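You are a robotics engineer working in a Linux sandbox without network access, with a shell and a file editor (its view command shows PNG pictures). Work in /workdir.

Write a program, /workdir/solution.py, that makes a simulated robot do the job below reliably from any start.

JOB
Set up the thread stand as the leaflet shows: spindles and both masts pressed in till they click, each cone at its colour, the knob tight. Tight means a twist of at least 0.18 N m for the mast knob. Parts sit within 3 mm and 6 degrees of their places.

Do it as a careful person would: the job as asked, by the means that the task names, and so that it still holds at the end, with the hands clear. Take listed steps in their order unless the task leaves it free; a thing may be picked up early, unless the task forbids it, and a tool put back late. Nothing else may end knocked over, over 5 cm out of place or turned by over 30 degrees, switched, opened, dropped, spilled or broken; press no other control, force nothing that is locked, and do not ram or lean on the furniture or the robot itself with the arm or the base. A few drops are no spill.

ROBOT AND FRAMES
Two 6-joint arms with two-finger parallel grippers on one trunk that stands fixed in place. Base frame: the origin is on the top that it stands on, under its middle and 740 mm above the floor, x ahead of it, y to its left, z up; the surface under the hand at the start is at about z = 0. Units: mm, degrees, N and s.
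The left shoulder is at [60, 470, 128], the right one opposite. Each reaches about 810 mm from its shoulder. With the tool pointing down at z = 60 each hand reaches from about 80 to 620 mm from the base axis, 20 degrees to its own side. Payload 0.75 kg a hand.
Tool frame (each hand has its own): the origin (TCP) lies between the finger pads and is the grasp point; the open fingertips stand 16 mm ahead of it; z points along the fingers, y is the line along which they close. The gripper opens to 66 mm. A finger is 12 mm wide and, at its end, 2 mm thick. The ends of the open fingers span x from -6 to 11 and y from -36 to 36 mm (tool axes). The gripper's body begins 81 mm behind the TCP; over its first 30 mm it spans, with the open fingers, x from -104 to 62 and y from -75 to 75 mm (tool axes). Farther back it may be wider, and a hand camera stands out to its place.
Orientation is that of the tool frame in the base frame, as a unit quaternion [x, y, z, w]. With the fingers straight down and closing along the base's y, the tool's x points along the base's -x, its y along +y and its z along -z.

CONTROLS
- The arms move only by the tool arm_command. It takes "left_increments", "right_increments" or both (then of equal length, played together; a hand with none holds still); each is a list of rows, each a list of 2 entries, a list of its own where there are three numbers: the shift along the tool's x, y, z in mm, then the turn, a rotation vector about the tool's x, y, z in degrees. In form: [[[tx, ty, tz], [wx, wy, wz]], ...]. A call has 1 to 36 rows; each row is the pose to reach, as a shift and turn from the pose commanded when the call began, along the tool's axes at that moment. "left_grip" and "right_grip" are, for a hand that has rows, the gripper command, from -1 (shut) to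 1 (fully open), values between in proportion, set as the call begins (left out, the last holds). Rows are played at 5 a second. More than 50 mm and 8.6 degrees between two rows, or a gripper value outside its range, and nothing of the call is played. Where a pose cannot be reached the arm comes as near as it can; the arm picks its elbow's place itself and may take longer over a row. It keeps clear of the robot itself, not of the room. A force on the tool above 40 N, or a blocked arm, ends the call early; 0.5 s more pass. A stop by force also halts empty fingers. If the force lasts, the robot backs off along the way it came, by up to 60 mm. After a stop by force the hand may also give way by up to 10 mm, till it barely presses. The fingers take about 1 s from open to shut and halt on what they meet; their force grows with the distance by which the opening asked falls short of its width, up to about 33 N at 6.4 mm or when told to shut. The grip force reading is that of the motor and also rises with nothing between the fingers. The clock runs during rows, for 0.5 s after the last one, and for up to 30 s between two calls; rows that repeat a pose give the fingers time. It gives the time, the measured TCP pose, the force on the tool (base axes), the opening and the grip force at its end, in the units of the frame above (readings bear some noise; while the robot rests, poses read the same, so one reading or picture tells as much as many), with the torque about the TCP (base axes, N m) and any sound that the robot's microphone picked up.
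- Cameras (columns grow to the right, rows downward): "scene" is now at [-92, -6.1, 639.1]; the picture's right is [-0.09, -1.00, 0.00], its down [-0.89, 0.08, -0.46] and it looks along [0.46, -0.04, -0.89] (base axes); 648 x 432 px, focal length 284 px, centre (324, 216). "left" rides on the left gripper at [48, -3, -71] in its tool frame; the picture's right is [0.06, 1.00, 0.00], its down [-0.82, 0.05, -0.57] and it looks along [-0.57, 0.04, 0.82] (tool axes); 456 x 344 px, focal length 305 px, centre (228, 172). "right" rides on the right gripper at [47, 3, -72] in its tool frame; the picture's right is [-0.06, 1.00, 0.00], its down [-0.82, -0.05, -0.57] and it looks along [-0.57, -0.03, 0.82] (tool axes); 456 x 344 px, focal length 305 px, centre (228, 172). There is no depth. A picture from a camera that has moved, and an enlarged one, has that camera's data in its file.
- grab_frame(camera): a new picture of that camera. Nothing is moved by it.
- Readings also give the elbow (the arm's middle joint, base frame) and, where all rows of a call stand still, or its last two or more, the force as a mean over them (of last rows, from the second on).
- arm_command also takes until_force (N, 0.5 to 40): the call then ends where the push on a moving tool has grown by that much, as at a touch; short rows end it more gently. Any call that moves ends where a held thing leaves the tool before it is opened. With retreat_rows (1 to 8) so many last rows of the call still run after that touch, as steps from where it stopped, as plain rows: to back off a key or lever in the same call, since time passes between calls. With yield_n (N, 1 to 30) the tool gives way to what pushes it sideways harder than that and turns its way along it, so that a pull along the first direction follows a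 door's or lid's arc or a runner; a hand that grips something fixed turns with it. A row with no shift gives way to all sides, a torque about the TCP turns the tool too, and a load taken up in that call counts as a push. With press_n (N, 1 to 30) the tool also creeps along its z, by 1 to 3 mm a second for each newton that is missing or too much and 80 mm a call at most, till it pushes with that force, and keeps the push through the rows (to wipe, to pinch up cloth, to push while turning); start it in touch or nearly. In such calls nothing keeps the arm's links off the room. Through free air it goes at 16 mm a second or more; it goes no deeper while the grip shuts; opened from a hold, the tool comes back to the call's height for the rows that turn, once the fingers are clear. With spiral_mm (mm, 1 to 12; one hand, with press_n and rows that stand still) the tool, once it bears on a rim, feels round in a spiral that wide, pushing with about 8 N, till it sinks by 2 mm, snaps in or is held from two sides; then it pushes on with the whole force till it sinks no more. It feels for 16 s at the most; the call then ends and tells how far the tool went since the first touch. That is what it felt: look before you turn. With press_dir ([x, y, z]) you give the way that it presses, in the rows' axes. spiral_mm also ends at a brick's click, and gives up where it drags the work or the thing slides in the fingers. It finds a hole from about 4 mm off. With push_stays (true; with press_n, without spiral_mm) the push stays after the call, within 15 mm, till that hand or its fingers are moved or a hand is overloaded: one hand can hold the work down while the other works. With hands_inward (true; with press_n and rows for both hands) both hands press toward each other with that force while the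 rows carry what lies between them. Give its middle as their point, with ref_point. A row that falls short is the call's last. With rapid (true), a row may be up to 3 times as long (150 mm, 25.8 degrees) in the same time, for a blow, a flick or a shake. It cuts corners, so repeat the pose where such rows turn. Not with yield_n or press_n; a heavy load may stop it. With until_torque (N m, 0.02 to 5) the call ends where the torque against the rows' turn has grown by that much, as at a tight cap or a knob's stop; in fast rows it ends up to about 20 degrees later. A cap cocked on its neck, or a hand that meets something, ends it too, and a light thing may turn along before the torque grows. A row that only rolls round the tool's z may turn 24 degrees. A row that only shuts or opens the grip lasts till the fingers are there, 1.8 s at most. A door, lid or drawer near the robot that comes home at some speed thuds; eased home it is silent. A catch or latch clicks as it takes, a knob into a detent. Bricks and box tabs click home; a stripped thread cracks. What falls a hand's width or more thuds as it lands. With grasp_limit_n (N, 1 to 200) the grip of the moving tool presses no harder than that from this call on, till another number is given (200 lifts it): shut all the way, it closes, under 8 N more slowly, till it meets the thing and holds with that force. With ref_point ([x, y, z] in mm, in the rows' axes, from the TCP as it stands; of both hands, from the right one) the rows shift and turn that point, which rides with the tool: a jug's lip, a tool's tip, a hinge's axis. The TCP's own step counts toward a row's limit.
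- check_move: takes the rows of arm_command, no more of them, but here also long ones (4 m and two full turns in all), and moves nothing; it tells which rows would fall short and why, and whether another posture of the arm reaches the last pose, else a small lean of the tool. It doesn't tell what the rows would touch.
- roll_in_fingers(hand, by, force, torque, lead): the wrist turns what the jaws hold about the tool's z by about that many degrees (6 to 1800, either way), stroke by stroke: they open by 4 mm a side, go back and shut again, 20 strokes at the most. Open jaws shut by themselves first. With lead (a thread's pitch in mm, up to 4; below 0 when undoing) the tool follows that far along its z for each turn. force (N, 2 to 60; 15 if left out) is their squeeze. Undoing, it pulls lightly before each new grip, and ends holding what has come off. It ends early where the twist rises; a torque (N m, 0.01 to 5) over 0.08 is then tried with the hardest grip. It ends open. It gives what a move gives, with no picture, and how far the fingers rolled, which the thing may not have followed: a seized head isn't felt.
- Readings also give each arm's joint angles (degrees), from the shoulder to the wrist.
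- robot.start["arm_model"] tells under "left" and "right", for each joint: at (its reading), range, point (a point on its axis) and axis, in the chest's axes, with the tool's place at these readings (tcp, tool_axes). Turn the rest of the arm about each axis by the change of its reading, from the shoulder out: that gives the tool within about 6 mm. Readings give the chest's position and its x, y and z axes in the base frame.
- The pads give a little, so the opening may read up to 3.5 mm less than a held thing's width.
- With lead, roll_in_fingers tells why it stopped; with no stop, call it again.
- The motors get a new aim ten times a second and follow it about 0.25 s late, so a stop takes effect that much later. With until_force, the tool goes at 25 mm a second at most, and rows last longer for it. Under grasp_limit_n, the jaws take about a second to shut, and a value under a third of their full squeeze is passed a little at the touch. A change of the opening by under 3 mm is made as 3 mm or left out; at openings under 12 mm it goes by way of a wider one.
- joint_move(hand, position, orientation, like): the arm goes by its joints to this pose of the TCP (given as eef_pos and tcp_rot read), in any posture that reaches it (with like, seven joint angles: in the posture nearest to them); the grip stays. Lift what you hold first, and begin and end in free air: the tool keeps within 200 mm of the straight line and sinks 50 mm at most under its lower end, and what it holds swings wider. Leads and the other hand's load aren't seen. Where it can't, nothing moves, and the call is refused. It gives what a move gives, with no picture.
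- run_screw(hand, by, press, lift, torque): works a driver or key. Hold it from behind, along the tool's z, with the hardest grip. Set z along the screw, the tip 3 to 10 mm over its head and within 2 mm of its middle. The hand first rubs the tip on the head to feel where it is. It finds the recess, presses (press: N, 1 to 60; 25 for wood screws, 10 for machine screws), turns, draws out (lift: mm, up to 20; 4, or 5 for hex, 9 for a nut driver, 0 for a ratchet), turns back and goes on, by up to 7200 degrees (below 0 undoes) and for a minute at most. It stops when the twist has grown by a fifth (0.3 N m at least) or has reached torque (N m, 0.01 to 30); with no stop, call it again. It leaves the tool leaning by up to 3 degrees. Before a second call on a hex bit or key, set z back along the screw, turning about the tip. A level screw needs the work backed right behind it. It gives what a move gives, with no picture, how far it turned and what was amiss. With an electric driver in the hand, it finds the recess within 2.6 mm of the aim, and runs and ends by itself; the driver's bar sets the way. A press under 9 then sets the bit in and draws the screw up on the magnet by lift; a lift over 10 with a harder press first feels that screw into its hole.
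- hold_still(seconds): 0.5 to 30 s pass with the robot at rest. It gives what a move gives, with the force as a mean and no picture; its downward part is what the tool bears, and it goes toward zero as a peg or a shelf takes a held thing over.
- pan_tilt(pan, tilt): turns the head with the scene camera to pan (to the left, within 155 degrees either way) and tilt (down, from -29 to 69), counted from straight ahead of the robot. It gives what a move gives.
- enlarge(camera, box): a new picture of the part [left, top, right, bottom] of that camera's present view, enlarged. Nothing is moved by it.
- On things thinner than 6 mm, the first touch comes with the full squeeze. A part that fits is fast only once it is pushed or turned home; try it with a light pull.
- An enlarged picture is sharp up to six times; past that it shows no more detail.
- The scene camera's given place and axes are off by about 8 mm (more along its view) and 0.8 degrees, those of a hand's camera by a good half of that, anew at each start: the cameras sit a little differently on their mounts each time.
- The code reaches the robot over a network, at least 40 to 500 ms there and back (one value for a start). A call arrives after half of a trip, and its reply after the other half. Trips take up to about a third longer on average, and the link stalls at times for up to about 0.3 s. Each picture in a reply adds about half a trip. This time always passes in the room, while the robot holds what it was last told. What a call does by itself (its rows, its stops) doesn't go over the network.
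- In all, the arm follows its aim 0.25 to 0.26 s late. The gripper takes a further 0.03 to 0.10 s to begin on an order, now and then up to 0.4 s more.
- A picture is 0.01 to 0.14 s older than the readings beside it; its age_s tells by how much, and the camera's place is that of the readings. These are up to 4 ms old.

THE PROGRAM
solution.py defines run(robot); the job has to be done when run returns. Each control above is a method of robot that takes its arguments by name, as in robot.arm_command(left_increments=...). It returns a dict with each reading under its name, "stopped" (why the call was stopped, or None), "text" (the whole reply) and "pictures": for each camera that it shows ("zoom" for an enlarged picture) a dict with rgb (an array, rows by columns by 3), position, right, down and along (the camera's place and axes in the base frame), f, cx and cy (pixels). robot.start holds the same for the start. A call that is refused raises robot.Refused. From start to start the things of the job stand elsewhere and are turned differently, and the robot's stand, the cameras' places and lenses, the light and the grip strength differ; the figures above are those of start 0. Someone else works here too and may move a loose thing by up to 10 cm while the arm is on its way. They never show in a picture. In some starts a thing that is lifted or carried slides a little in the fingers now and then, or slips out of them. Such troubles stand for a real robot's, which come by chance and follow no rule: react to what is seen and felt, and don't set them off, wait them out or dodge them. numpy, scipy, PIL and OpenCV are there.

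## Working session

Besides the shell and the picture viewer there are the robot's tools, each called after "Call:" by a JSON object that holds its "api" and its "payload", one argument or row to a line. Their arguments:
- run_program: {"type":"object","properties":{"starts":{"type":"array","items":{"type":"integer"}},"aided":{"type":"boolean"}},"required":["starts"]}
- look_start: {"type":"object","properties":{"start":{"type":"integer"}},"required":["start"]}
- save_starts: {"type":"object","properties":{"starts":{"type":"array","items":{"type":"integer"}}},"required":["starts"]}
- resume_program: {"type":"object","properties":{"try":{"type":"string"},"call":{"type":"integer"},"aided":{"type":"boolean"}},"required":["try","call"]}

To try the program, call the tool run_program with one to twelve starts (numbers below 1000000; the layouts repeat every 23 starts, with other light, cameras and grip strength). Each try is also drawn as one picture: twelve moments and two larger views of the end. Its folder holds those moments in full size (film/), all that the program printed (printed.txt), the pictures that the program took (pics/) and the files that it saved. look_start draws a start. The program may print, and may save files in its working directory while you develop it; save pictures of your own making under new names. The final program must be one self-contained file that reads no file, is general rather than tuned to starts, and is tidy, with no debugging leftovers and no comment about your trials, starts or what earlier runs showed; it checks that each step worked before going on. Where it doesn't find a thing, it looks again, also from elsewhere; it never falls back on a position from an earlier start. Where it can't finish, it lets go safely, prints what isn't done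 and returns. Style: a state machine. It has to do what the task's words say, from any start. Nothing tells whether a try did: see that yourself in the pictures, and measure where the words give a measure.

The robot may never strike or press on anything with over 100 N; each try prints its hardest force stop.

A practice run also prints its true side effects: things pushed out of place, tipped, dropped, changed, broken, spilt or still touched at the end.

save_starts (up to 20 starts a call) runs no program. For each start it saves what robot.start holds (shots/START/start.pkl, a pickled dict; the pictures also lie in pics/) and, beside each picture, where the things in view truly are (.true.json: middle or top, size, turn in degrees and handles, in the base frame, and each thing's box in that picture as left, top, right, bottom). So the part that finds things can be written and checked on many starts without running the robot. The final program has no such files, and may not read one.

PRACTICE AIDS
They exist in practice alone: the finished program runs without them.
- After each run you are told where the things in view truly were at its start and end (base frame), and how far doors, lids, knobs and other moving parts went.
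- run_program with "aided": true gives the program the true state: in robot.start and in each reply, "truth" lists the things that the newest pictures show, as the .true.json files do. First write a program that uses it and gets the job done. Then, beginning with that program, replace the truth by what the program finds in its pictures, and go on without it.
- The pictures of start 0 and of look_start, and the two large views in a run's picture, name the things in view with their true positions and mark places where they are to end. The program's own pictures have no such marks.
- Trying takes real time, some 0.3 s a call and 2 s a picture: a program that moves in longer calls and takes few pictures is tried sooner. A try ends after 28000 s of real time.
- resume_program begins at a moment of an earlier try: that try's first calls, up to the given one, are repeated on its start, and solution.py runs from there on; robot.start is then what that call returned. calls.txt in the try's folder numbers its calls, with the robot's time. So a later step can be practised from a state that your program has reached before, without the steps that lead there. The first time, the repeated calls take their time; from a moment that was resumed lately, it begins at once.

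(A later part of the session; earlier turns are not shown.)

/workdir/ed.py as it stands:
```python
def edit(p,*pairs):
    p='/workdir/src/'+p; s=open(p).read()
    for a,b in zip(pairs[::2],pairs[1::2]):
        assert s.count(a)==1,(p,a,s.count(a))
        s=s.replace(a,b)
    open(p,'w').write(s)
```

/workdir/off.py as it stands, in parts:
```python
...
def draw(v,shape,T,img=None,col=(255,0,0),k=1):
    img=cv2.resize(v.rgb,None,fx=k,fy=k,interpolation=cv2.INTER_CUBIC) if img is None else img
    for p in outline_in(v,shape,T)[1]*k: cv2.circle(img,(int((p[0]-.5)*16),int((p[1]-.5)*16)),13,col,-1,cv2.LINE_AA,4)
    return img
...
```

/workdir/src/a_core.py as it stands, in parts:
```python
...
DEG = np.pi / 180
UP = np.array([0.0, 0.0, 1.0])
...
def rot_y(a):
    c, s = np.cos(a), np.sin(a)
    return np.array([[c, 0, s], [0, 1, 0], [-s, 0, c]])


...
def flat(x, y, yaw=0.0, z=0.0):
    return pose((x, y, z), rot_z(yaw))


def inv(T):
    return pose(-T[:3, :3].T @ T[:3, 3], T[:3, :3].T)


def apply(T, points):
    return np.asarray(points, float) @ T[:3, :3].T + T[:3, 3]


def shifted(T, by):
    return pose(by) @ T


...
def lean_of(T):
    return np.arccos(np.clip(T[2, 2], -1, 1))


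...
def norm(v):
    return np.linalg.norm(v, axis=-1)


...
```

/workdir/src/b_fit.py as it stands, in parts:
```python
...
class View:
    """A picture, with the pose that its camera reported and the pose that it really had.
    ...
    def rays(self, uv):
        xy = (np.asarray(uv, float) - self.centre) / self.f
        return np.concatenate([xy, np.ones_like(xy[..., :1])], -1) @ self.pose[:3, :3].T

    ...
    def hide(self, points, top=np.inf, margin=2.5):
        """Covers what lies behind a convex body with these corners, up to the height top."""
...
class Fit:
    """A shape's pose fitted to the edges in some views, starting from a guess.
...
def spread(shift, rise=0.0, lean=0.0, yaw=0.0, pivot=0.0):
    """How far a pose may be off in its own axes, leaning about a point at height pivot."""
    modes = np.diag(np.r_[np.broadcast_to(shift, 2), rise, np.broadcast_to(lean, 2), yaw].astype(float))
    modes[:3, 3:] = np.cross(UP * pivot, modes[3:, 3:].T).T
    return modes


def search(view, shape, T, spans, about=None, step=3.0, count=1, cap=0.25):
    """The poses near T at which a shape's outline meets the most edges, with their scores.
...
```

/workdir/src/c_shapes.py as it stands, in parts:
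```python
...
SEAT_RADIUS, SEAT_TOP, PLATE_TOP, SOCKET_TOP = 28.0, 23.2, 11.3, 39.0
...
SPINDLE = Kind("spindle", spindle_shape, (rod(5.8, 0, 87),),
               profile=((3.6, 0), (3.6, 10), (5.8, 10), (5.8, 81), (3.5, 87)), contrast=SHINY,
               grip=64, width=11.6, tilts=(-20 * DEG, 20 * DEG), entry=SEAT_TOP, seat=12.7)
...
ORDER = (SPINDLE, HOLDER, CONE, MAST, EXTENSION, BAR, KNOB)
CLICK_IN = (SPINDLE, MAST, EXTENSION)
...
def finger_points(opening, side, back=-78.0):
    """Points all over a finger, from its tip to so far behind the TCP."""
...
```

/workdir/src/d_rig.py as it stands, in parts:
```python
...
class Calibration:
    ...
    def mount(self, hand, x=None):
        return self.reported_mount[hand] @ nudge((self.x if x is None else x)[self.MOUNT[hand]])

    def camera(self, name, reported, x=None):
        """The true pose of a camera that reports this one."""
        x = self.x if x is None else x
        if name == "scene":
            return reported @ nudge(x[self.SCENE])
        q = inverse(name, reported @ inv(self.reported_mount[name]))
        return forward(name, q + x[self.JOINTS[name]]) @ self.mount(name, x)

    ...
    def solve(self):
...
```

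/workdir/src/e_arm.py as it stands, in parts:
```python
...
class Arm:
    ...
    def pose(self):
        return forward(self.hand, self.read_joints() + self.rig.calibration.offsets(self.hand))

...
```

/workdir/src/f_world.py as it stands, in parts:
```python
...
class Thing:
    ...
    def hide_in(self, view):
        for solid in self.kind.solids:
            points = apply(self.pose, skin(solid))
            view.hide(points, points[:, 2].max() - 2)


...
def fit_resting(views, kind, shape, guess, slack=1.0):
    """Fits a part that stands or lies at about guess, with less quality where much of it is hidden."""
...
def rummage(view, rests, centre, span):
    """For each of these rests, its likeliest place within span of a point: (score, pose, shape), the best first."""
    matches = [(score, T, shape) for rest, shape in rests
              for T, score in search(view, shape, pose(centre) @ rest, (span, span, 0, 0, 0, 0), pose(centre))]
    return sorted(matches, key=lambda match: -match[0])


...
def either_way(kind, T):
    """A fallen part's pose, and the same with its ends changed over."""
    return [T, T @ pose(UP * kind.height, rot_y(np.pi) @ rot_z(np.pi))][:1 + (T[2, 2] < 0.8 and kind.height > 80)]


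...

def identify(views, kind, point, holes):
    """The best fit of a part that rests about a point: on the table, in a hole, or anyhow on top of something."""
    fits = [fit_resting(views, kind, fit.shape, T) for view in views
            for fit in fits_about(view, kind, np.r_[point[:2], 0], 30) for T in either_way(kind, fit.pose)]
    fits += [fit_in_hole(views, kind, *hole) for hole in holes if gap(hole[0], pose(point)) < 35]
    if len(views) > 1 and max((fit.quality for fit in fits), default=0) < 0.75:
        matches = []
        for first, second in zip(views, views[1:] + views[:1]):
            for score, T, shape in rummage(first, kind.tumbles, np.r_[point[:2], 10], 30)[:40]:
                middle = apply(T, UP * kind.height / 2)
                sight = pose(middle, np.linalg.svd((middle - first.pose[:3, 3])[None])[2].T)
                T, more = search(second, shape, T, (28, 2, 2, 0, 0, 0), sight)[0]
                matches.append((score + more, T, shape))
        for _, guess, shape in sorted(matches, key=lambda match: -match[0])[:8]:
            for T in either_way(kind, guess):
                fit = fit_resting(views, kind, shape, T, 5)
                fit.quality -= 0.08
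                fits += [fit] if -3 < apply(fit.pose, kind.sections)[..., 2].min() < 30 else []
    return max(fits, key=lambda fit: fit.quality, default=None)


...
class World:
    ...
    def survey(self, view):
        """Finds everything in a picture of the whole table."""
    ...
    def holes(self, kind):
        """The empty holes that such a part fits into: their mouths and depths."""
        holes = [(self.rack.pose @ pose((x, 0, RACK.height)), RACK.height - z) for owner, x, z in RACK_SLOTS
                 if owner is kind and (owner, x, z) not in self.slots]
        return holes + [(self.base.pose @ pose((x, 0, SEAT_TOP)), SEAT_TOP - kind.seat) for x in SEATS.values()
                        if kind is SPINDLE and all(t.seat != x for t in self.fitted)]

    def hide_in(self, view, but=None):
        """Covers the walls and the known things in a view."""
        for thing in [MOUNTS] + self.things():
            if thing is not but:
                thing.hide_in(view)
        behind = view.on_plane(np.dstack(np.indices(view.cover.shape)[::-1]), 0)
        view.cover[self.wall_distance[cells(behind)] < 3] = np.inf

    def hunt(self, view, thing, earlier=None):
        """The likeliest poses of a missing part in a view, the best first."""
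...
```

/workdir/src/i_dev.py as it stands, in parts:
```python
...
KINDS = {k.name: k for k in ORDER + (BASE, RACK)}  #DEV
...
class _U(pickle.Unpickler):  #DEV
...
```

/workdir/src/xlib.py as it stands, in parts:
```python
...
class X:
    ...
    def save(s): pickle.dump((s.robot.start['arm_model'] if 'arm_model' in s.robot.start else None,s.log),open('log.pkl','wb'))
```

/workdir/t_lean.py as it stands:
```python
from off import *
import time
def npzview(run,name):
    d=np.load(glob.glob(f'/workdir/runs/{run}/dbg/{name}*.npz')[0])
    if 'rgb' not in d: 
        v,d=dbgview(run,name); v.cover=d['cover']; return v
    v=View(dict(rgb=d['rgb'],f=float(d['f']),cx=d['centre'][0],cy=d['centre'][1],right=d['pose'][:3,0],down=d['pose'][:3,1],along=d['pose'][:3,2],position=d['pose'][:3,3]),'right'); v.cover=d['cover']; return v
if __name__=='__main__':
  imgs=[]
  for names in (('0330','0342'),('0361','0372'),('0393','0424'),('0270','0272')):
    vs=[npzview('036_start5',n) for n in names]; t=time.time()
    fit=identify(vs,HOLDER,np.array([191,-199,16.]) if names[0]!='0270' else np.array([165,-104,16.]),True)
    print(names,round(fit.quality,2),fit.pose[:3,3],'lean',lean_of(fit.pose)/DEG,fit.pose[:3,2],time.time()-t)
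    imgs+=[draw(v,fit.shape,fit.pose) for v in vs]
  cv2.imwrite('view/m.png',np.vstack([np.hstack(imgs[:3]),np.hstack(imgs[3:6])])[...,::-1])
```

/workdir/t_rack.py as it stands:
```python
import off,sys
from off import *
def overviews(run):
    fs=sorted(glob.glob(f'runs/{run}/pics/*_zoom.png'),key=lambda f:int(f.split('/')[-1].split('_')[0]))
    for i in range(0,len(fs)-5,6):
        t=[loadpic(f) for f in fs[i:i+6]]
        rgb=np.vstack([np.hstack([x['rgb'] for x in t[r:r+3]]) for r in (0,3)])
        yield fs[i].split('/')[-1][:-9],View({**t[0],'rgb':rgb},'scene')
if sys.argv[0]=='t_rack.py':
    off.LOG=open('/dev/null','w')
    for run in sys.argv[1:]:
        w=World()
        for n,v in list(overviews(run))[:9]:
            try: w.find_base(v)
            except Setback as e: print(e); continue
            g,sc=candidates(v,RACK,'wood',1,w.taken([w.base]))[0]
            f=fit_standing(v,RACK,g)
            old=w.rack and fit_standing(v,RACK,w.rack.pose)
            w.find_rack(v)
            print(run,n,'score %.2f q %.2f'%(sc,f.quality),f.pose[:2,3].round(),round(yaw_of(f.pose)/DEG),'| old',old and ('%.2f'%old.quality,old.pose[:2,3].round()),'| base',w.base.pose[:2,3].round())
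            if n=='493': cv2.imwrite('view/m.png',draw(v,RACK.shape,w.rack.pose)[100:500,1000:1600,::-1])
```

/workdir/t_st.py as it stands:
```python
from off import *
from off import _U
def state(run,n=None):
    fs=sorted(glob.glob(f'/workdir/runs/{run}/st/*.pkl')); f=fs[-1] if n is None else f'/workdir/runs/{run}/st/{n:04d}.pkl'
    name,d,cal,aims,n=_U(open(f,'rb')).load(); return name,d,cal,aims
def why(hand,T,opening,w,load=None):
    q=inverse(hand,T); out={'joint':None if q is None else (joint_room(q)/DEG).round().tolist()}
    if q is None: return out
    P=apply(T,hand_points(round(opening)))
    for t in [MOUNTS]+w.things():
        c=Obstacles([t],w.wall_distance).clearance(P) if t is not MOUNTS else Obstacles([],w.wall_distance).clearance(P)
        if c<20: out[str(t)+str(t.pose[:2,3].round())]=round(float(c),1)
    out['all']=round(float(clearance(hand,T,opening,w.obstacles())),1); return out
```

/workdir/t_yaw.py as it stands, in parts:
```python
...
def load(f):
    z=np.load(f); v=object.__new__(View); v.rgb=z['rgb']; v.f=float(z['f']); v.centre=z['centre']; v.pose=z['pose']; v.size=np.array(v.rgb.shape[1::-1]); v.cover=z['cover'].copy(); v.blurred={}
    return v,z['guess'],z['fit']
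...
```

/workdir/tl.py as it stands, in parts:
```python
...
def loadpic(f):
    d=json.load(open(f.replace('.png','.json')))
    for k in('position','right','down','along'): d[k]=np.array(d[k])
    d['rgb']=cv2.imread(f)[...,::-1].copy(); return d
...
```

```bash
cd /workdir && sed -n '/^class Kind/,/^BASE = /p' src/c_shapes.py; cat > t_222b.py <<'E'
import off,sys
from t_rack import *
off.LOG=sys.stdout
name,d,cal,aims,n=off._U(open('runs/074_start222/st/0210.pkl','rb')).load()
w=d['world']; w.carried=None
O=dict(overviews('073_start222'))
def ov(k): 
    v=O[k]; v.pose=cal.camera('scene',v.reported); return v
def hv(n):
    v=View(loadpic(f'runs/073_start222/pics/{n}_right.png'),'right'); v.pose=cal.camera('right',v.reported)
    T=v.pose@inv(cal.mount('right'))
    for side in (-1,1): v.hide(apply(T,finger_points(66,side,back=-60)),margin=1.0)
    return v
v=ov('369'); off.LOG=None; w.survey(v); off.LOG=sys.stdout
if sys.argv[0]=='t_222b.py':
    w.hunt(v,Thing(SPINDLE,None),ov('148'))
    tiles=[]
    for nums in ((377,379,381),(383,385,388),(390,392,394),(397,399,401)):
        V=[hv(n) for n in nums]
        R=[(v.pose[:3,3],v.pose[:3,2]) for v in V]
        A=sum(np.eye(3)-np.outer(a,a) for p,a in R); pt=np.linalg.solve(A,sum((np.eye(3)-np.outer(a,a))@p for p,a in R))
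        for v in V: w.hide_in(v)
        f=identify(V,SPINDLE,pt,w.holes(SPINDLE))
        print(nums,pt.round(),f and ('%.2f'%f.quality,f.count,apply(f.pose,UP*43).round(),round(lean_of(f.pose)/DEG)))
        for v in V:
            img=v.rgb.copy(); img[v.cover>10]//=np.array([1,1,2],'u1'); v.cover[:]=-np.inf
            tiles.append(draw(v,f.shape,f.pose,img) if f else img)
    save('view/m.png',tiles[:6],3)
E
python3 t_222b.py
```

```text
class Kind:
    """A kind of thing: how it looks, and for a part how it is held and where it goes."""

    name: str
    shape: object
    solids: tuple
    patch: tuple = None     # the solid that shows the thing's colour
    profile: tuple = None   # its half width at some heights
    contrast: tuple = None  # what sets it off from its background
    sides: int = 0          # turns about z that leave it the same; 0 for a round thing
    grip: float = 0.0       # height of the fingers' hold on it
    width: float = 0.0      # its width there
    tilts: tuple = None     # how far the hand may be tilted on it, backward and forward
    entry: float = 0.0      # its height over the table where it meets its place on the stand
    seat: float = 0.0       # and where it is home
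    drop: float = 4.0       # it may be let go this far above its seat

    def skin(self):
        return np.vstack([skin(solid) for solid in self.solids])

    @property
    def height(self):
        return max(solid[-1] for solid in self.solids)

    def sections(self):
        a = np.arange(self.sides or 24) * 2 * np.pi / (self.sides or 24) + np.pi / 4
        rim = np.c_[np.cos(a), np.sin(a), 0 * a] * (np.sqrt(2) if self.sides else 1)
        return np.array([rim * half + UP * z for half, z in self.profile])

    def silhouette(self, o):
        """Its shape when it has fallen over. The sides of a square part mirror the table; only its upper face shows."""
        corners = np.argsort(self.sections[0] @ o.up)[-2 if self.sides else 0:]
        o.silhouette(self.sections[:, corners], self.contrast, 1.6 + self.height / 80)

    def lying(self):
        """Its pose on its side, with its middle over the origin and its top towards x."""
        half, z = np.transpose(self.profile)
        height, slope = min((np.max(half * np.cos(s) + (z - self.height / 2) * np.sin(s)), s)
                            for s in np.arange(0, 30, 0.5) * DEG)
        return pose(UP * height, rot_y(np.pi / 2 + slope)) @ pose(-UP * self.height / 2)

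    def rests(self):
        """The poses in which it can come to rest at the origin, each with its shape there."""
        rests = [(T, self.shape) for T in turned_round(max(2 * self.solids[0][2], 30), self.sides or np.inf)]
        if self.profile:
            rests += [(T @ self.lying, self.silhouette) for T in turned_round(max(self.height, 48))]
        if self is BAR:
            rests += [(T @ EDGEWISE, edgewise_bar_shape) for T, _ in rests]
        return rests + [(UPTURNED, upturned_knob_shape)] * (self is KNOB)

    def tumbles(self):
        """Likewise for when it has come down on something else, at any slant."""
        tumbles = []
        for lean in np.array([0, 13, 27, 50, 72, 90, 108]) * DEG if self.profile else ():
            slanted = pose(R=rot_y(lean)) @ pose(-UP * self.height / 2)
            slanted = shifted(slanted, -UP * apply(slanted, self.sections)[..., 2].min())
            tumbles += [(T @ slanted, self.shape if lean < 30 * DEG else self.silhouette)
                        for T in turned_round(max(self.height, 64) * np.sin(lean))]
        return tumbles


def turned_round(size, sides=1):
    """Turns about z, so close together that no heading of a thing of this size is missed."""
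    period = 2 * np.pi / sides
    return [flat(0, 0, yaw) for yaw in np.linspace(0, period, int(period * size / 14) + 1, endpoint=False)]


BASE = Kind("base", base_shape,
rack 0.6612603578327029 0.5575324985418936 0.8455295238487505
   seen guide bar black [(0.77, [544.0, -420.0])]
   seen cone orange [(0.66, [360.0, 331.0])]
   seen cone teal [(0.64, [203.0, 246.0])]
   seen cone purple [(0.7, [270.0, 344.0])]
   seen cone yellow [(0.71, [254.0, 506.0])]
   seen cone holder black [(0.91, [28.0, -219.0]), (0.86, [570.0, -101.0]), (0.86, [338.0, -219.0]), (0.81, [318.0, -488.0])]
   seen knob red [(0.84, [252.0, -384.0])]
   seen mast extension black [(0.65, [364.0, -346.0])]
   seen spindle None []
   seen lower mast None []
   hunt spindle 0.47 [ 153. -167.    6.] lean 90
   hunt spindle 0.32 [ 128. -154.   29.] lean 90
(377, 379, 381) [ 113. -162.   95.] ('0.32', 73, array([ 144., -160.,   18.]), 91)
(383, 385, 388) [ 158. -169.   46.] ('0.38', 50, array([ 155., -161.,    6.]), 90)
(390, 392, 394) [ 138. -150.   66.] ('0.33', 68, array([ 154., -162.,    8.]), 92)
(397, 399, 401) [ 39. -23.  80.] ('0.30', 42, array([ 41., -19.,  67.]), 11)
```

View /workdir/view/m.png

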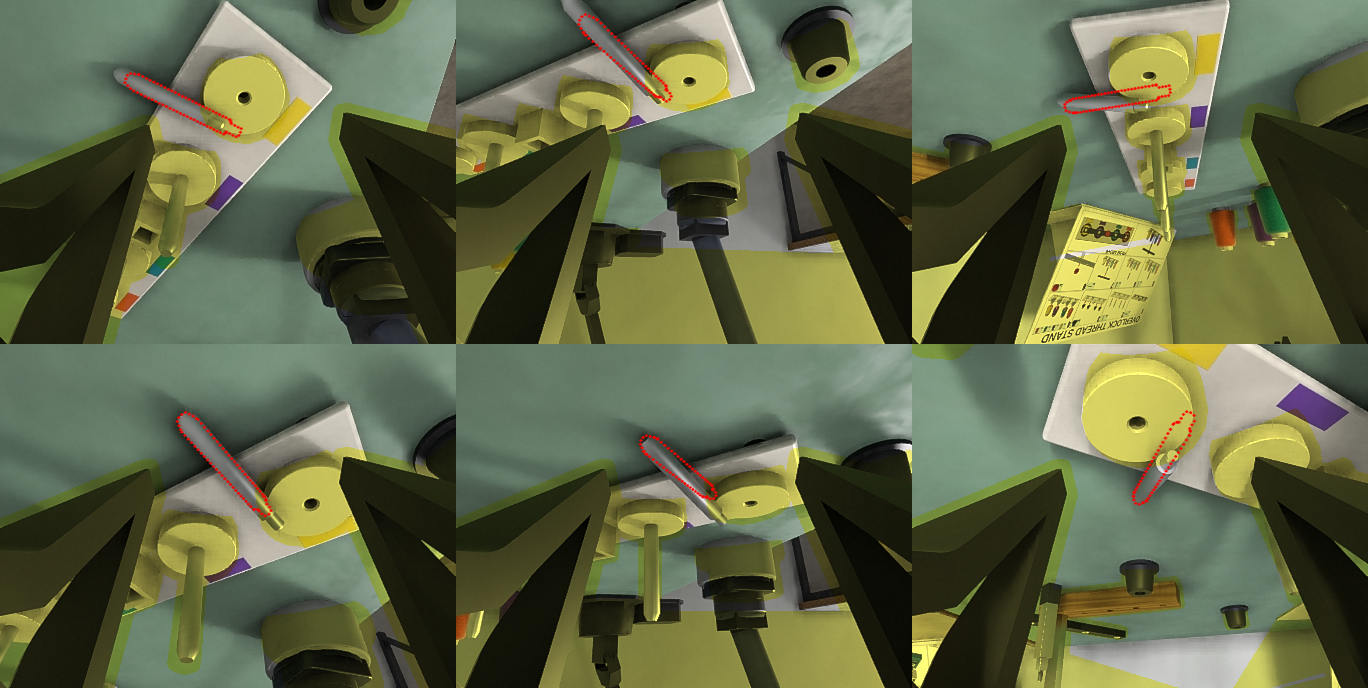

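```bash
cd /workdir && sed -n '/^class Fit/,$p' src/b_fit.py; sed -n '/^def outline_in/,/^def /p' src/b_fit.py; cat > t_222c.py <<'E'
from t_222b import *
from scipy.optimize import least_squares
V=[hv(n) for n in (383,385,388)]
def tri(uvs,Vs):
    R=[(v.pose[:3,3],v.rays(np.array(uv))/norm(v.rays(np.array(uv)))) for v,uv in zip(Vs,uvs)]
    A=sum(np.eye(3)-np.outer(a,a) for p,a in R); return np.linalg.solve(A,sum((np.eye(3)-np.outer(a,a))@p for p,a in R))
foot=tri([(279,527-344),(722-456,521-344),(1170-912,452-344)],V); top=tri([(184,416-344),(645-456,438-344),(1138-912,502-344)],V)
print(foot,top,norm(foot-top)); z=(top-foot)/norm(top-foot); y=np.cross(UP,z); y/=norm(y)
T=pose(foot,np.c_[np.cross(y,z),y,z]); print(lean_of(T)/DEG)
for nums in ((377,379,381),(383,385,388),(390,392,394)):
  for hide in (0,1):
    V=[hv(n) for n in nums]
    if hide: [w.hide_in(v) for v in V]
    f=fit_resting(V,SPINDLE,SPINDLE.silhouette,T,5)
    print(nums,hide,'%.2f'%f.quality,f.count,apply(f.pose,UP*43).round(),round(lean_of(f.pose)/DEG),[round(Fit([v],SPINDLE.silhouette,f.pose,spread(.1,.1),reaches=(2,2)).quality,2) for v in V])
E
python3 t_222c.py | tail -8
```

```text
class Fit:
    """A shape's pose fitted to the edges in some views, starting from a guess.

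    quality is the share of the outline in view that was found, faint edges counting less,
    count the number of points found, and information the inverse covariance of the pose.
    """

    def __init__(self, views, shape, guess, spread, reaches=(12, 8, 5, 3, 2, 2), faint=0.03):
        self.shape, self.pose = shape, guess
        self.quality, self.count, self.information = 0.0, 0, np.zeros((6, 6))
        moved = np.zeros(6)
        for reach in reaches:
            rows = np.vstack([self.measure(view, reach) for view in views])
            shown = len(rows)
            rows = rows[rows[:, 7] > faint]
            if len(rows) < 6:
                self.quality, self.count = 0.0, 0
                return
            J, offset, trust = rows[:, :6] @ spread, rows[:, 6], np.minimum(rows[:, 7] / (4 * faint), 1)
            step = np.zeros(6)
            for scale in np.maximum(reach / np.array([2, 3, 4, 5]), 0.5):
                weight = trust / (1 + ((offset - J @ step) / scale) ** 2) ** 2 / (2 * scale) ** 2
                step = np.linalg.solve(J.T @ (J * weight[:, None]) + np.eye(6), J.T @ (weight * offset) - moved)
            moved += step
            self.pose = self.pose @ nudge(spread @ step)
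            found = np.abs(offset - J @ step) < 0.6 * max(reach, 2)
            self.count, self.quality = int(found.sum()), np.sqrt(trust[found]).sum() / shown
            self.information = rows[:, :6].T @ (rows[:, :6] * weight[:, None])

    def measure(self, view, reach):
        points, uv, normal, contrast = outline_in(view, self.shape, self.pose)
        if not len(points):
            return np.zeros((0, 8))
        M = inv(view.pose) @ self.pose
        c = apply(M, points)
        g = np.c_[normal, -(normal * c[:, :2]).sum(1) / c[:, 2]] * view.f / c[:, 2:] @ M[:3, :3]
        return np.c_[g, np.cross(points, g), np.transpose(nearest_edges(view, uv, normal, contrast, reach))]


def spread(shift, rise=0.0, lean=0.0, yaw=0.0, pivot=0.0):
    """How far a pose may be off in its own axes, leaning about a point at height pivot."""
    modes = np.diag(np.r_[np.broadcast_to(shift, 2), rise, np.broadcast_to(lean, 2), yaw].astype(float))
    modes[:3, 3:] = np.cross(UP * pivot, modes[3:, 3:].T).T
    return modes


def search(view, shape, T, spans, about=None, step=3.0, count=1, cap=0.25):
    """The poses near T at which a shape's outline meets the most edges, with their scores.

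    spans tells how far it may be shifted along and turned about the axes of the frame about.
    """
    about = T if about is None else about
    outline = outline_in(view, shape, T)
    points, uv, normal, contrast = (column[::len(column) // 130 + 1] for column in outline)
    if len(uv) < 8:
        return [(T, -1.0)]
    local, to_camera = apply(inv(about) @ T, points), inv(view.pose) @ about
    travels = np.array([np.median(norm(view.pixels(apply(to_camera @ nudge(x), local)) - uv)) for x in np.diag(spans)])
    while np.prod(2 * np.round(travels / step) + 1) > 12000:
        step *= 1.15
    steps = [np.arange(-n, n + 1) / max(n, 1) for n in np.round(travels / step)]
    nudges = np.array(list(itertools.product(*steps))) * spans
    moved = local @ Rotation.from_rotvec(-nudges[:, 3:]).as_matrix() + nudges[:, None, :3]
    at, half, sigma = view.pixels(apply(to_camera, moved)), normal * step * 0.8, round(0.7 * step, 1)
    strength = edge_strength(view.sample(at - half, sigma) - view.sample(at + half, sigma), contrast)
    scores = (np.clip(strength, -cap / 3, cap) * view.sees(at, apply(T, points)[:, 2])).mean(1) / cap
    best = []
    for _ in range(count):
        i = scores.argmax()
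        best.append((about @ nudge(nudges[i]) @ inv(about) @ T, scores[i]))
        scores[np.abs(((at - at[i]) * normal).sum(-1)).mean(1) < 1.5 * step] = -1
    return best


def locate(view, shape, guess, spans, loose, about=None):
    """The best fit of a shape, tried at the guess and at the likeliest poses within spans of it."""
    starts = [guess] + [T for T, _ in search(view, shape, guess, spans, about, count=4)]
    fits = [Fit([view], shape, T, loose, reaches=(6, 4, 3, 2, 2)) for T in starts]
    expected = 0.7 * len(outline_in(view, shape, guess)[0])
    for fit in fits:
        fit.quality *= min(1, (len(outline_in(view, shape, fit.pose)[0]) + 1) / (expected + 1))
    return max(fits, key=lambda fit: fit.quality - 0.002 * effort(fit.pose, guess))
def outline_in(view, shape, T):
    """A shape's edge points at pose T that the view shows: points, pixels, normals, contrasts."""
    M = inv(view.pose) @ T
    outline = Outline(inv(M)[:3, 3], T[2, :3])
    shape(outline)
    points, along, out, contrast = np.split(np.vstack(outline.rows), 4, axis=1)
    in_camera = apply(M, points)
    uv = view.pixels(in_camera)
    normal = (view.pixels(apply(M, points + 0.1 * along)) - uv)[:, ::-1] * [1, -1]
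    normal /= norm(normal)[:, None] + 1e-9
    normal *= np.where(((view.pixels(apply(M, points + 0.1 * out)) - uv) * normal).sum(1) < 0, -1, 1)[:, None]
    shown = view.sees(uv, apply(T, points)[:, 2]) & (in_camera[:, 2] > 20)
    return points[shown], uv[shown], normal[shown], contrast[shown]


def edge_strength(step, contrast):
[ 118.65 -149.3    32.29] [ 192.26 -186.11    5.77] 86.46844891330008
107.85976734704427
(377, 379, 381) 0 0.55 120 [ 155. -168.   19.] 110 [np.float64(0.52), np.float64(0.51), np.float64(0.63)]
(377, 379, 381) 1 0.55 119 [ 155. -168.   19.] 110 [np.float64(0.52), np.float64(0.51), np.float64(0.63)]
(383, 385, 388) 0 0.54 111 [ 155. -168.   20.] 109 [np.float64(0.58), np.float64(0.47), np.float64(0.58)]
(383, 385, 388) 1 0.54 110 [ 155. -168.   20.] 109 [np.float64(0.58), np.float64(0.45), np.float64(0.58)]
(390, 392, 394) 0 0.56 124 [ 154. -167.   19.] 110 [np.float64(0.61), np.float64(0.52), np.float64(0.54)]
(390, 392, 394) 1 0.56 122 [ 154. -167.   19.] 110 [np.float64(0.61), np.float64(0.51), np.float64(0.55)]
```

```bash
cd /workdir && cat t_id.py | head -40; grep -n "examine\|   hunt \|SETBACK" runs/071_start205/log.txt | cut -c1-150 | head -40; grep -c examine runs/0[4-6]*/log.txt | awk -F: '$2>0{s+=$2;n++} END{print s,n}'
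```

```text
from t_lean import *
from t_st import state
import sys
def mkview(d):
    v=View.__new__(View); v.__dict__.update(d); v.cover=v.cover.copy(); v.blurred={}; return v
cases=[]
D=pickle.load(open('runs/041_start114/looks.pkl','rb')); w=state('041_start114')[1]['world']
w.slots=[s for s in w.slots if s[1] in(-1.0,77.0)]
for p,vs in D['looks'][:3]:
    for pair in ((0,1),(0,2),(1,2)):
        views=[mkview(vs[i]) for i in pair]
        for v in views:
            for k in [MOUNTS]+w.things(): k.hide_in(v)
        cases.append(('114',SPINDLE,np.array(p,float),views))
for names in (('0330','0342'),('0361','0372'),('0393','0424')):
    cases.append(('lean',HOLDER,np.array([191,-199,16.]),[npzview('036_start5',n) for n in names]))
for r in sorted(glob.glob('runs/036_*'))+['runs/040_start114']:
    fs=sorted(glob.glob(r+'/dbg/*examine*.npz')); fs=[f for f in fs if '040' not in r or 'extension' not in f][:12]
    for a,b in zip(fs[::2],fs[1::2]):
        k=[k for k in ORDER if k.name.split()[-1]==a[:-4].split('_')[-1]][0]
        cases.append((r[5:]+' '+a.split('/')[-1][:4],k,apply(np.load(a)['guess'],UP*k.height/2),[npzview(r[5:],f.split('/')[-1][:-4]) for f in (a,b)]))
if __name__=='__main__':
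  imgs=[]
  for i,(name,k,p,views) in enumerate(cases):
    if len(sys.argv)>1 and not eval(sys.argv[1]): continue
    t=time.time(); fit=identify(views,k,p,w.holes(k) if name=="114" else [])
    print(i,name,k.name,p.round(),'->',fit and ('q %.2f'%fit.quality,apply(fit.pose,UP*k.height/2).round(),fit.pose[:3,2]),'%.0fs'%(time.time()-t),flush=True)
    if fit:
        img=np.hstack([draw(v,fit.shape,fit.pose) for v in views]); cv2.putText(img,'%d %.2f'%(i,fit.quality),(5,30),0,1,(255,255,0),2); cv2.imwrite('view/id%02d.png'%i,img[...,::-1])
278:SETBACK place the spindle does not go into its place
367:SETBACK place the spindle does not go into its place
404:SETBACK inspect the spindle is not in its place
567 33
```

```bash
cd /workdir && python3 - <<'E'
from ed import edit
edit('f_world.py', '''        for _, guess, shape in sorted(matches, key=lambda match: -match[0])[:8]:
            for T in either_way(kind, guess):
                fit = fit_resting(views, kind, shape, T, 5)
                fit.quality -= 0.08
                fits += [fit] if -3 < apply(fit.pose, kind.sections)[..., 2].min() < 30 else []
    return''', '''        for _, guess, shape in sorted(matches, key=lambda match: -match[0])[:8]:
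            fits += fits_on_top(views, kind, shape, either_way(kind, guess))
        best = max(fits, key=lambda fit: fit.quality, default=None)
        if best and kind in CLICK_IN and best.pose[2, 2] < 0.8:
            fits += fits_on_top(views, kind, best.shape, slants_like(kind, best.pose))
    return''')
edit('f_world.py', '''def identify(views''', '''def slants_like(kind, T):
    """Poses like that of a fallen rod at T: slid along itself, flat on the table or the base, or propped up."""
    middle, along = apply(T, UP * kind.height / 2), flat(0, 0, np.arctan2(T[1, 2], T[0, 2]))
    poses = []
    for slide, (slant, low) in itertools.product((-14, 0, 14), ((0, 0), (0, PLATE_TOP), (-26, 0), (26, 0))):
        S = pose((*middle[:2], 0)) @ along @ pose((slide, 0, 0), rot_y(slant / kind.height)) @ kind.lying
        poses += either_way(kind, shifted(S, UP * (low - apply(S, kind.sections)[..., 2].min())))
    return poses


def fits_on_top(views, kind, shape, guesses):
    """Fits of a part that may rest on something, with less quality for being so free."""
    fits = [fit_resting(views, kind, shape, T, 5) for T in guesses]
    for fit in fits:
        fit.quality -= 0.08
    return [fit for fit in fits if -3 < apply(fit.pose, kind.sections)[..., 2].min() < 30]


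def identify(views''')
E
python3 t_222b.py | tail -4; ls runs/070_start205/pics | grep -v json | sort -n | sed 's/.png//;s/_right/r/;s/_left/l/;s/_zoom/z/' | sed -n '58,100p' | tr '\n' ' '; ls runs/071_start205/st | tail -4
```

```text
(377, 379, 381) [ 113. -162.   95.] ('0.46', 115, array([ 160., -170.,   17.]), 72)
(383, 385, 388) [ 158. -169.   46.] ('0.40', 72, array([ 156., -166.,   15.]), 88)
(390, 392, 394) [ 138. -150.   66.] ('0.38', 74, array([ 151., -164.,   17.]), 91)
(397, 399, 401) [ 39. -23.  80.] ('0.30', 42, array([ 41., -19.,  67.]), 11)
243r 256r 274r 285r 301z 302z 303z 304z 305z 306z 308r 325r 327r 329r 334z 335z 336z 337z 338z 339z 340z 341z 342z 343z 344z 345z 348r 350r 352r 354r 356r 359r 361r 363r 365r 367r 370r 372r 374r 377r 380r 382r 384r 0333.pkl
0351.pkl
0355.pkl
0357.pkl
```

```bash
cd /workdir && cat > t_222d.py <<'E'
from t_222b import *
import time
true=np.array([155,-168,19.]); ax=np.array([192.26,-186.11,5.77])-[118.65,-149.3,32.29]; ax/=norm(ax)
kind=SPINDLE
def desc(T): return apply(T,UP*43).round(),'ang %.0f'%(np.arccos(T[:3,2]@ax)/DEG)
for nums,pt in (((383,385,388),(153,-167,6)),((390,392,394),(128,-154,29))):
    views=[hv(n) for n in nums]; [w.hide_in(v) for v in views]; matches=[]
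    t=time.time()
    for k,(first, second) in enumerate(zip(views, views[1:] + views[:1])):
        for r,(score, T, shape) in enumerate(rummage(first, kind.tumbles, np.r_[pt[:2], 10], 30)[:40]):
            middle = apply(T, UP * kind.height / 2)
            sight = pose(middle, np.linalg.svd((middle - first.pose[:3, 3])[None])[2].T)
            T, more = search(second, shape, T, (28, 2, 2, 0, 0, 0), sight)[0]
            third=search(views[k-1], shape, T, (2, 2, 2, 0, 0, 0), sight)[0][1]
            matches.append((score + more, T, shape,k,r,score,more,third))
    print(time.time()-t)
    matches.sort(key=lambda m:-m[0]); by3=sorted(matches,key=lambda m:-m[0]-m[-1])
    for i,m in enumerate(matches):
        near=norm(apply(m[1],UP*43)-true)<12 and abs(m[1][:3,2]@ax)>0.975
        if i<3 or near:
            f=max((fit_resting(views,kind,m[2],T,5) for T in either_way(kind,m[1])),key=lambda f:f.quality)
            print(i,[x is m for x in by3].index(True),m[3:5],np.round(m[5:],2),*desc(m[1]),'-> %.2f'%f.quality,*desc(f.pose))
E
python3 t_222d.py | tail -n +12
```

```text
4.084726810455322
0 0 (0, 20) [0.6  0.76 0.56] [ 153. -153.    2.] ang 20 -> 0.26 [ 155. -157.    4.] ang 22
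1 3 (0, 23) [0.59 0.76 0.52] [ 155. -156.    5.] ang 160 -> 0.34 [ 155. -157.    6.] ang 161
2 21 (0, 0) [0.78 0.55 0.05] [ 169. -149.   39.] ang 116 -> 0.19 [ 169. -148.   42.] ang 119
26 45 (0, 35) [0.48 0.56 0.22] [ 153. -160.   17.] ang 178 -> 0.35 [ 154. -163.   17.] ang 177
27 30 (0, 36) [0.48 0.55 0.29] [ 157. -167.   23.] ang 2 -> 0.53 [ 155. -168.   20.] ang 1
3.1921517848968506
0 27 (0, 0) [ 0.89  0.73 -0.17] [ 155. -152.   -3.] ang 20 -> 0.18 [ 154. -151.   -3.] ang 20
1 36 (0, 1) [ 0.84  0.71 -0.14] [ 156. -152.   -3.] ang 160 -> 0.18 [ 154. -151.   -3.] ang 20
2 3 (0, 3) [0.78 0.69 0.35] [ 153. -155.    0.] ang 162 -> 0.16 [ 151. -156.   -1.] ang 17
```

```bash
cd /workdir && cat > t_222e.py <<'E'
from t_222b import *
import time
true=np.array([155,-168,19.]); ax=np.array([192.26,-186.11,5.77])-[118.65,-149.3,32.29]; ax/=norm(ax)
kind=SPINDLE
def desc(T): return apply(T,UP*43).round(),'ang %.0f'%(np.arccos(T[:3,2]@ax)/DEG)
def sl(kind,T,sides,slides):
    middle, along = apply(T, UP * kind.height / 2), flat(0, 0, np.arctan2(T[1, 2], T[0, 2]))
    poses = []
    for slide, side, (slant, low) in itertools.product(slides, sides, ((0, 0), (0, PLATE_TOP), (-26, 0), (26, 0))):
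        S = pose((*middle[:2], 0)) @ along @ pose((slide, side, 0), rot_y(slant / kind.height)) @ kind.lying
        poses += either_way(kind, shifted(S, UP * (low - apply(S, kind.sections)[..., 2].min())))
    return poses
keep=off.slants_like
for nums,pt in (((377,379,381),(130,-154,20)),((383,385,388),(153,-167,6)),((390,392,394),(128,-154,29))):
    views=[hv(n) for n in nums]; [w.hide_in(v) for v in views]
    off.slants_like=lambda *a: []
    t=time.time(); b0=identify(views,kind,np.array(pt),[]); print(nums,'%.2f'%b0.quality,*desc(b0.pose),'%.1fs'%(time.time()-t))
    for sides,slides in (((0,),(-14,0,14)),((-6,0,6),(-12,0,12)),((-4,4),(-7,7))):
        b=b0; out=[]; t=time.time()
        for r in range(3):
            b=max([b]+fits_on_top(views,kind,b.shape,sl(kind,b.pose,sides,slides)),key=lambda f:f.quality); out+=['%.2f'%b.quality,*desc(b.pose)]
        print('   ',len(sides),*out,'%.1fs'%(time.time()-t))
E
python3 t_222e.py | tail -n +12
```

```text
(377, 379, 381) 0.35 [ 153. -162.   11.] ang 160 3.9s
    1 0.39 [ 155. -164.   18.] ang 5 0.45 [ 155. -167.   19.] ang 1 0.46 [ 155. -168.   19.] ang 2 1.8s
    3 0.46 [ 161. -170.   17.] ang 178 0.47 [ 161. -170.   17.] ang 177 0.47 [ 161. -170.   17.] ang 178 5.4s
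    2 0.46 [ 160. -170.   17.] ang 179 0.47 [ 155. -168.   19.] ang 2 0.47 [ 161. -170.   17.] ang 177 2.4s
(383, 385, 388) 0.40 [ 155. -162.    6.] ang 19 5.3s
    1 0.40 [ 155. -162.    6.] ang 19 0.40 [ 155. -162.    6.] ang 19 0.40 [ 155. -162.    6.] ang 19 1.8s
    3 0.45 [ 155. -168.   20.] ang 0 0.46 [ 155. -168.   20.] ang 1 0.46 [ 155. -168.   20.] ang 1 5.9s
    2 0.41 [ 161. -170.   17.] ang 177 0.45 [ 155. -168.   20.] ang 1 0.45 [ 155. -168.   20.] ang 1 2.6s
(390, 392, 394) 0.37 [ 157. -166.   15.] ang 18 4.5s
    1 0.38 [ 157. -166.   16.] ang 18 0.38 [ 157. -167.   16.] ang 18 0.38 [ 157. -167.   16.] ang 19 2.0s
    3 0.44 [ 157. -168.   18.] ang 2 0.47 [ 161. -170.   16.] ang 178 0.49 [ 154. -167.   19.] ang 2 5.7s
    2 0.50 [ 154. -166.   19.] ang 1 0.50 [ 154. -166.   19.] ang 1 0.50 [ 154. -166.   19.] ang 1 2.6s
```

```bash
cd /workdir && python3 - <<'E'
from ed import edit
edit('f_world.py', '''        best = max(fits, key=lambda fit: fit.quality, default=None)
        if best and kind in CLICK_IN and best.pose[2, 2] < 0.8:
            fits += fits_on_top(views, kind, best.shape, slants_like(kind, best.pose))
''', '''        for _ in range(3 if fits and kind in CLICK_IN else 0):
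            best = max(fits, key=lambda fit: fit.quality)
            fits += fits_on_top(views, kind, best.shape, slants_like(kind, best.pose) if best.pose[2, 2] < 0.8 else [])
''')
edit('f_world.py', '''    """Poses like that of a fallen rod at T: slid along itself, flat on the table or the base, or propped up."""
    middle, along = apply(T, UP * kind.height / 2), flat(0, 0, np.arctan2(T[1, 2], T[0, 2]))
    poses = []
    for slide, (slant, low) in itertools.product((-14, 0, 14), ((0, 0), (0, PLATE_TOP), (-26, 0), (26, 0))):
        S = pose((*middle[:2], 0)) @ along @ pose((slide, 0, 0), rot_y(slant / kind.height)) @ kind.lying
''', '''    """Poses near that of a fallen rod at T: flat on the table or the base, or with one end propped up."""
    along, poses = flat(*apply(T, UP * kind.height / 2)[:2], np.arctan2(T[1, 2], T[0, 2])), []
    for x, y, (rise, low) in itertools.product((-7, 7), (-4, 4), ((0, 0), (0, PLATE_TOP), (-26, 0), (26, 0))):
        S = along @ pose((x, y, 0), rot_y(rise / kind.height)) @ kind.lying
''')
E
cat > t_id2.py <<'E'
import off,sys,time
from off import *
off.LOG=None
def npv(f):
    d=np.load(f); v=View.__new__(View); v.rgb,v.f,v.centre,v.pose,v.cover=d['rgb'],float(d['f']),d['centre'],d['pose'],d['cover'].copy()
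    v.size=np.array(v.rgb.shape[1::-1]); v.blurred={}; v.camera='right'; return v,d
cases=[]
for r in sorted(glob.glob('runs/0[4-7]*')):
    if int(r[5:8])<46: continue
    groups={}
    for f in sorted(glob.glob(r+'/dbg/*examine*.npz')):
        k=[k for k in ORDER if k.name.split()[-1]==f[:-4].split('_')[-1]][0]
        if k in CLICK_IN: groups.setdefault((k.name,np.load(f)['fit'].tobytes()),[]).append(f)
    cases+=[(r[5:],KINDS[key[0]],fs) for key,fs in list(groups.items())[:7] if len(fs)>1]
keep=off.slants_like; part=int(sys.argv[1])
for r,k,fs in cases[part::2]:
    V=[npv(f) for f in fs]; d=V[0][1]; V=[v for v,_ in V]; p=apply(d['guess'],UP*k.height/2)
    base=[]
    def spy(kind,T): return keep(kind,T)
    off.slants_like=lambda *a: []; a=identify(V,k,p,[])
    if a is None or a.quality>=0.75 or a.pose[2,2]>=0.8: continue
    b=a
    for _ in range(3): b=max([b]+fits_on_top(V,k,b.shape,keep(k,b.pose)),key=lambda f:f.quality)
    m=lambda f: apply(f.pose,UP*k.height/2)
    print(r,fs[0].split('/')[-1][:4],k.name[:9],'%.2f -> %.2f'%(a.quality,b.quality),'d %.0f ang %.0f'%(norm(m(a)-m(b)),np.arccos(np.clip(a.pose[:3,2]@b.pose[:3,2],-1,1))/DEG),'z %.0f'%m(b)[2],flush=True)
print(len(cases))
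E
(timeout 560 python3 t_id2.py 0 > u1.txt 2>&1 &  timeout 560 python3 t_id2.py 1 > u2.txt 2>&1; wait); sort u1.txt u2.txt
```

```text
050_start149 0205 spindle 0.37 -> 0.41 d 23 ang 180 z 11
050_start149 0219 spindle 0.46 -> 0.46 d 7 ang 0 z 8
050_start149 0231 spindle 0.50 -> 0.50 d 0 ang 0 z 8
19
19
```

```bash
cd /workdir && cat > t_205.py <<'E'
import off,sys
from t_rack import *
name,d,cal,aims,n=off._U(open('runs/071_start205/st/0333.pkl','rb')).load()
w=d['world']; w.carried=None; w.fitted=[t for t in w.fitted if t.home]
O=dict(overviews('070_start205')); print(list(O))
def ov(k): 
    v=O[k]; v.pose=cal.camera('scene',v.reported); return v
def hv(n):
    v=View(loadpic(f'runs/070_start205/pics/{n}_right.png'),'right'); v.pose=cal.camera('right',v.reported)
    T=v.pose@inv(cal.mount('right'))
    for side in (-1,1): v.hide(apply(T,finger_points(66,side,back=-60)),margin=1.0)
    return v
v=ov('340'); off.LOG=None; w.survey(v); off.LOG=sys.stdout
w.hunt(v,Thing(SPINDLE,None),ov(list(O)[1]))
tiles=[]
for nums in ((348,350,352),(354,356,359),(361,363,365),(367,370,372)):
    V=[hv(n) for n in nums]
    R=[(v.pose[:3,3],v.pose[:3,2]) for v in V]
    A=sum(np.eye(3)-np.outer(a,a) for p,a in R); pt=np.linalg.solve(A,sum((np.eye(3)-np.outer(a,a))@p for p,a in R))
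    for v in V: w.hide_in(v)
    f=identify(V,SPINDLE,pt,w.holes(SPINDLE))
    print(nums,pt.round(),f and ('%.2f'%f.quality,f.count,apply(f.pose,UP*43).round(),round(lean_of(f.pose)/DEG)))
    for v in V:
        img=v.rgb.copy(); v.cover[:]=-np.inf
        tiles.append(draw(v,f.shape,f.pose,img) if f else img)
save('view/m.png',tiles[:6],3)
E
python3 t_205.py; python3 t_222b.py | tail -4;  python3 t_205.py >/dev/null
```

```text
['005', '106', '301', '334', '340', '494', '500', '659', '665', '822']
base 0.89011246 0.9008596511993697 [ 309.84 -115.1     0.  ] 1.968253968253968 0.0
rack 0.82532240390925 0.825470807335358 0.02323653660389673
   seen guide bar black [(0.87, [195.0, -0.0])]
   seen cone orange [(0.66, [413.0, 278.0])]
   seen cone teal [(0.71, [327.0, 302.0])]
   seen cone purple [(0.68, [403.0, 488.0])]
   seen cone yellow [(0.71, [264.0, 490.0])]
   seen cone holder black [(0.94, [101.0, -99.0]), (0.88, [466.0, 30.0]), (0.83, [369.0, -344.0]), (0.87, [546.0, -20.0])]
   seen knob red [(0.91, [361.0, -456.0])]
   seen mast extension black [(0.67, [429.0, -248.0])]
   seen spindle None []
   seen lower mast None []
   hunt spindle 0.45 [ 297. -204.   29.] lean 90
(348, 350, 352) [ 720. -539.   45.] ('0.28', 61, array([ 697., -540.,    5.]), 90)
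(354, 356, 359) [ 332. -156.   47.] ('0.38', 52, array([ 346., -156.,   12.]), 91)
(361, 363, 365) [ 340. -170.   87.] ('0.33', 56, array([ 347., -139.,   12.]), 90)
(367, 370, 372) [335. -89.  70.] ('0.38', 22, array([350., -72.,   9.]), 91)
(377, 379, 381) [ 113. -162.   95.] ('0.47', 112, array([ 161., -170.,   17.]), 70)
(383, 385, 388) [ 158. -169.   46.] ('0.47', 111, array([ 155., -168.,   20.]), 108)
(390, 392, 394) [ 138. -150.   66.] ('0.49', 123, array([ 154., -167.,   19.]), 110)
(397, 399, 401) [ 39. -23.  80.] ('0.30', 42, array([ 41., -19.,  67.]), 11)
```

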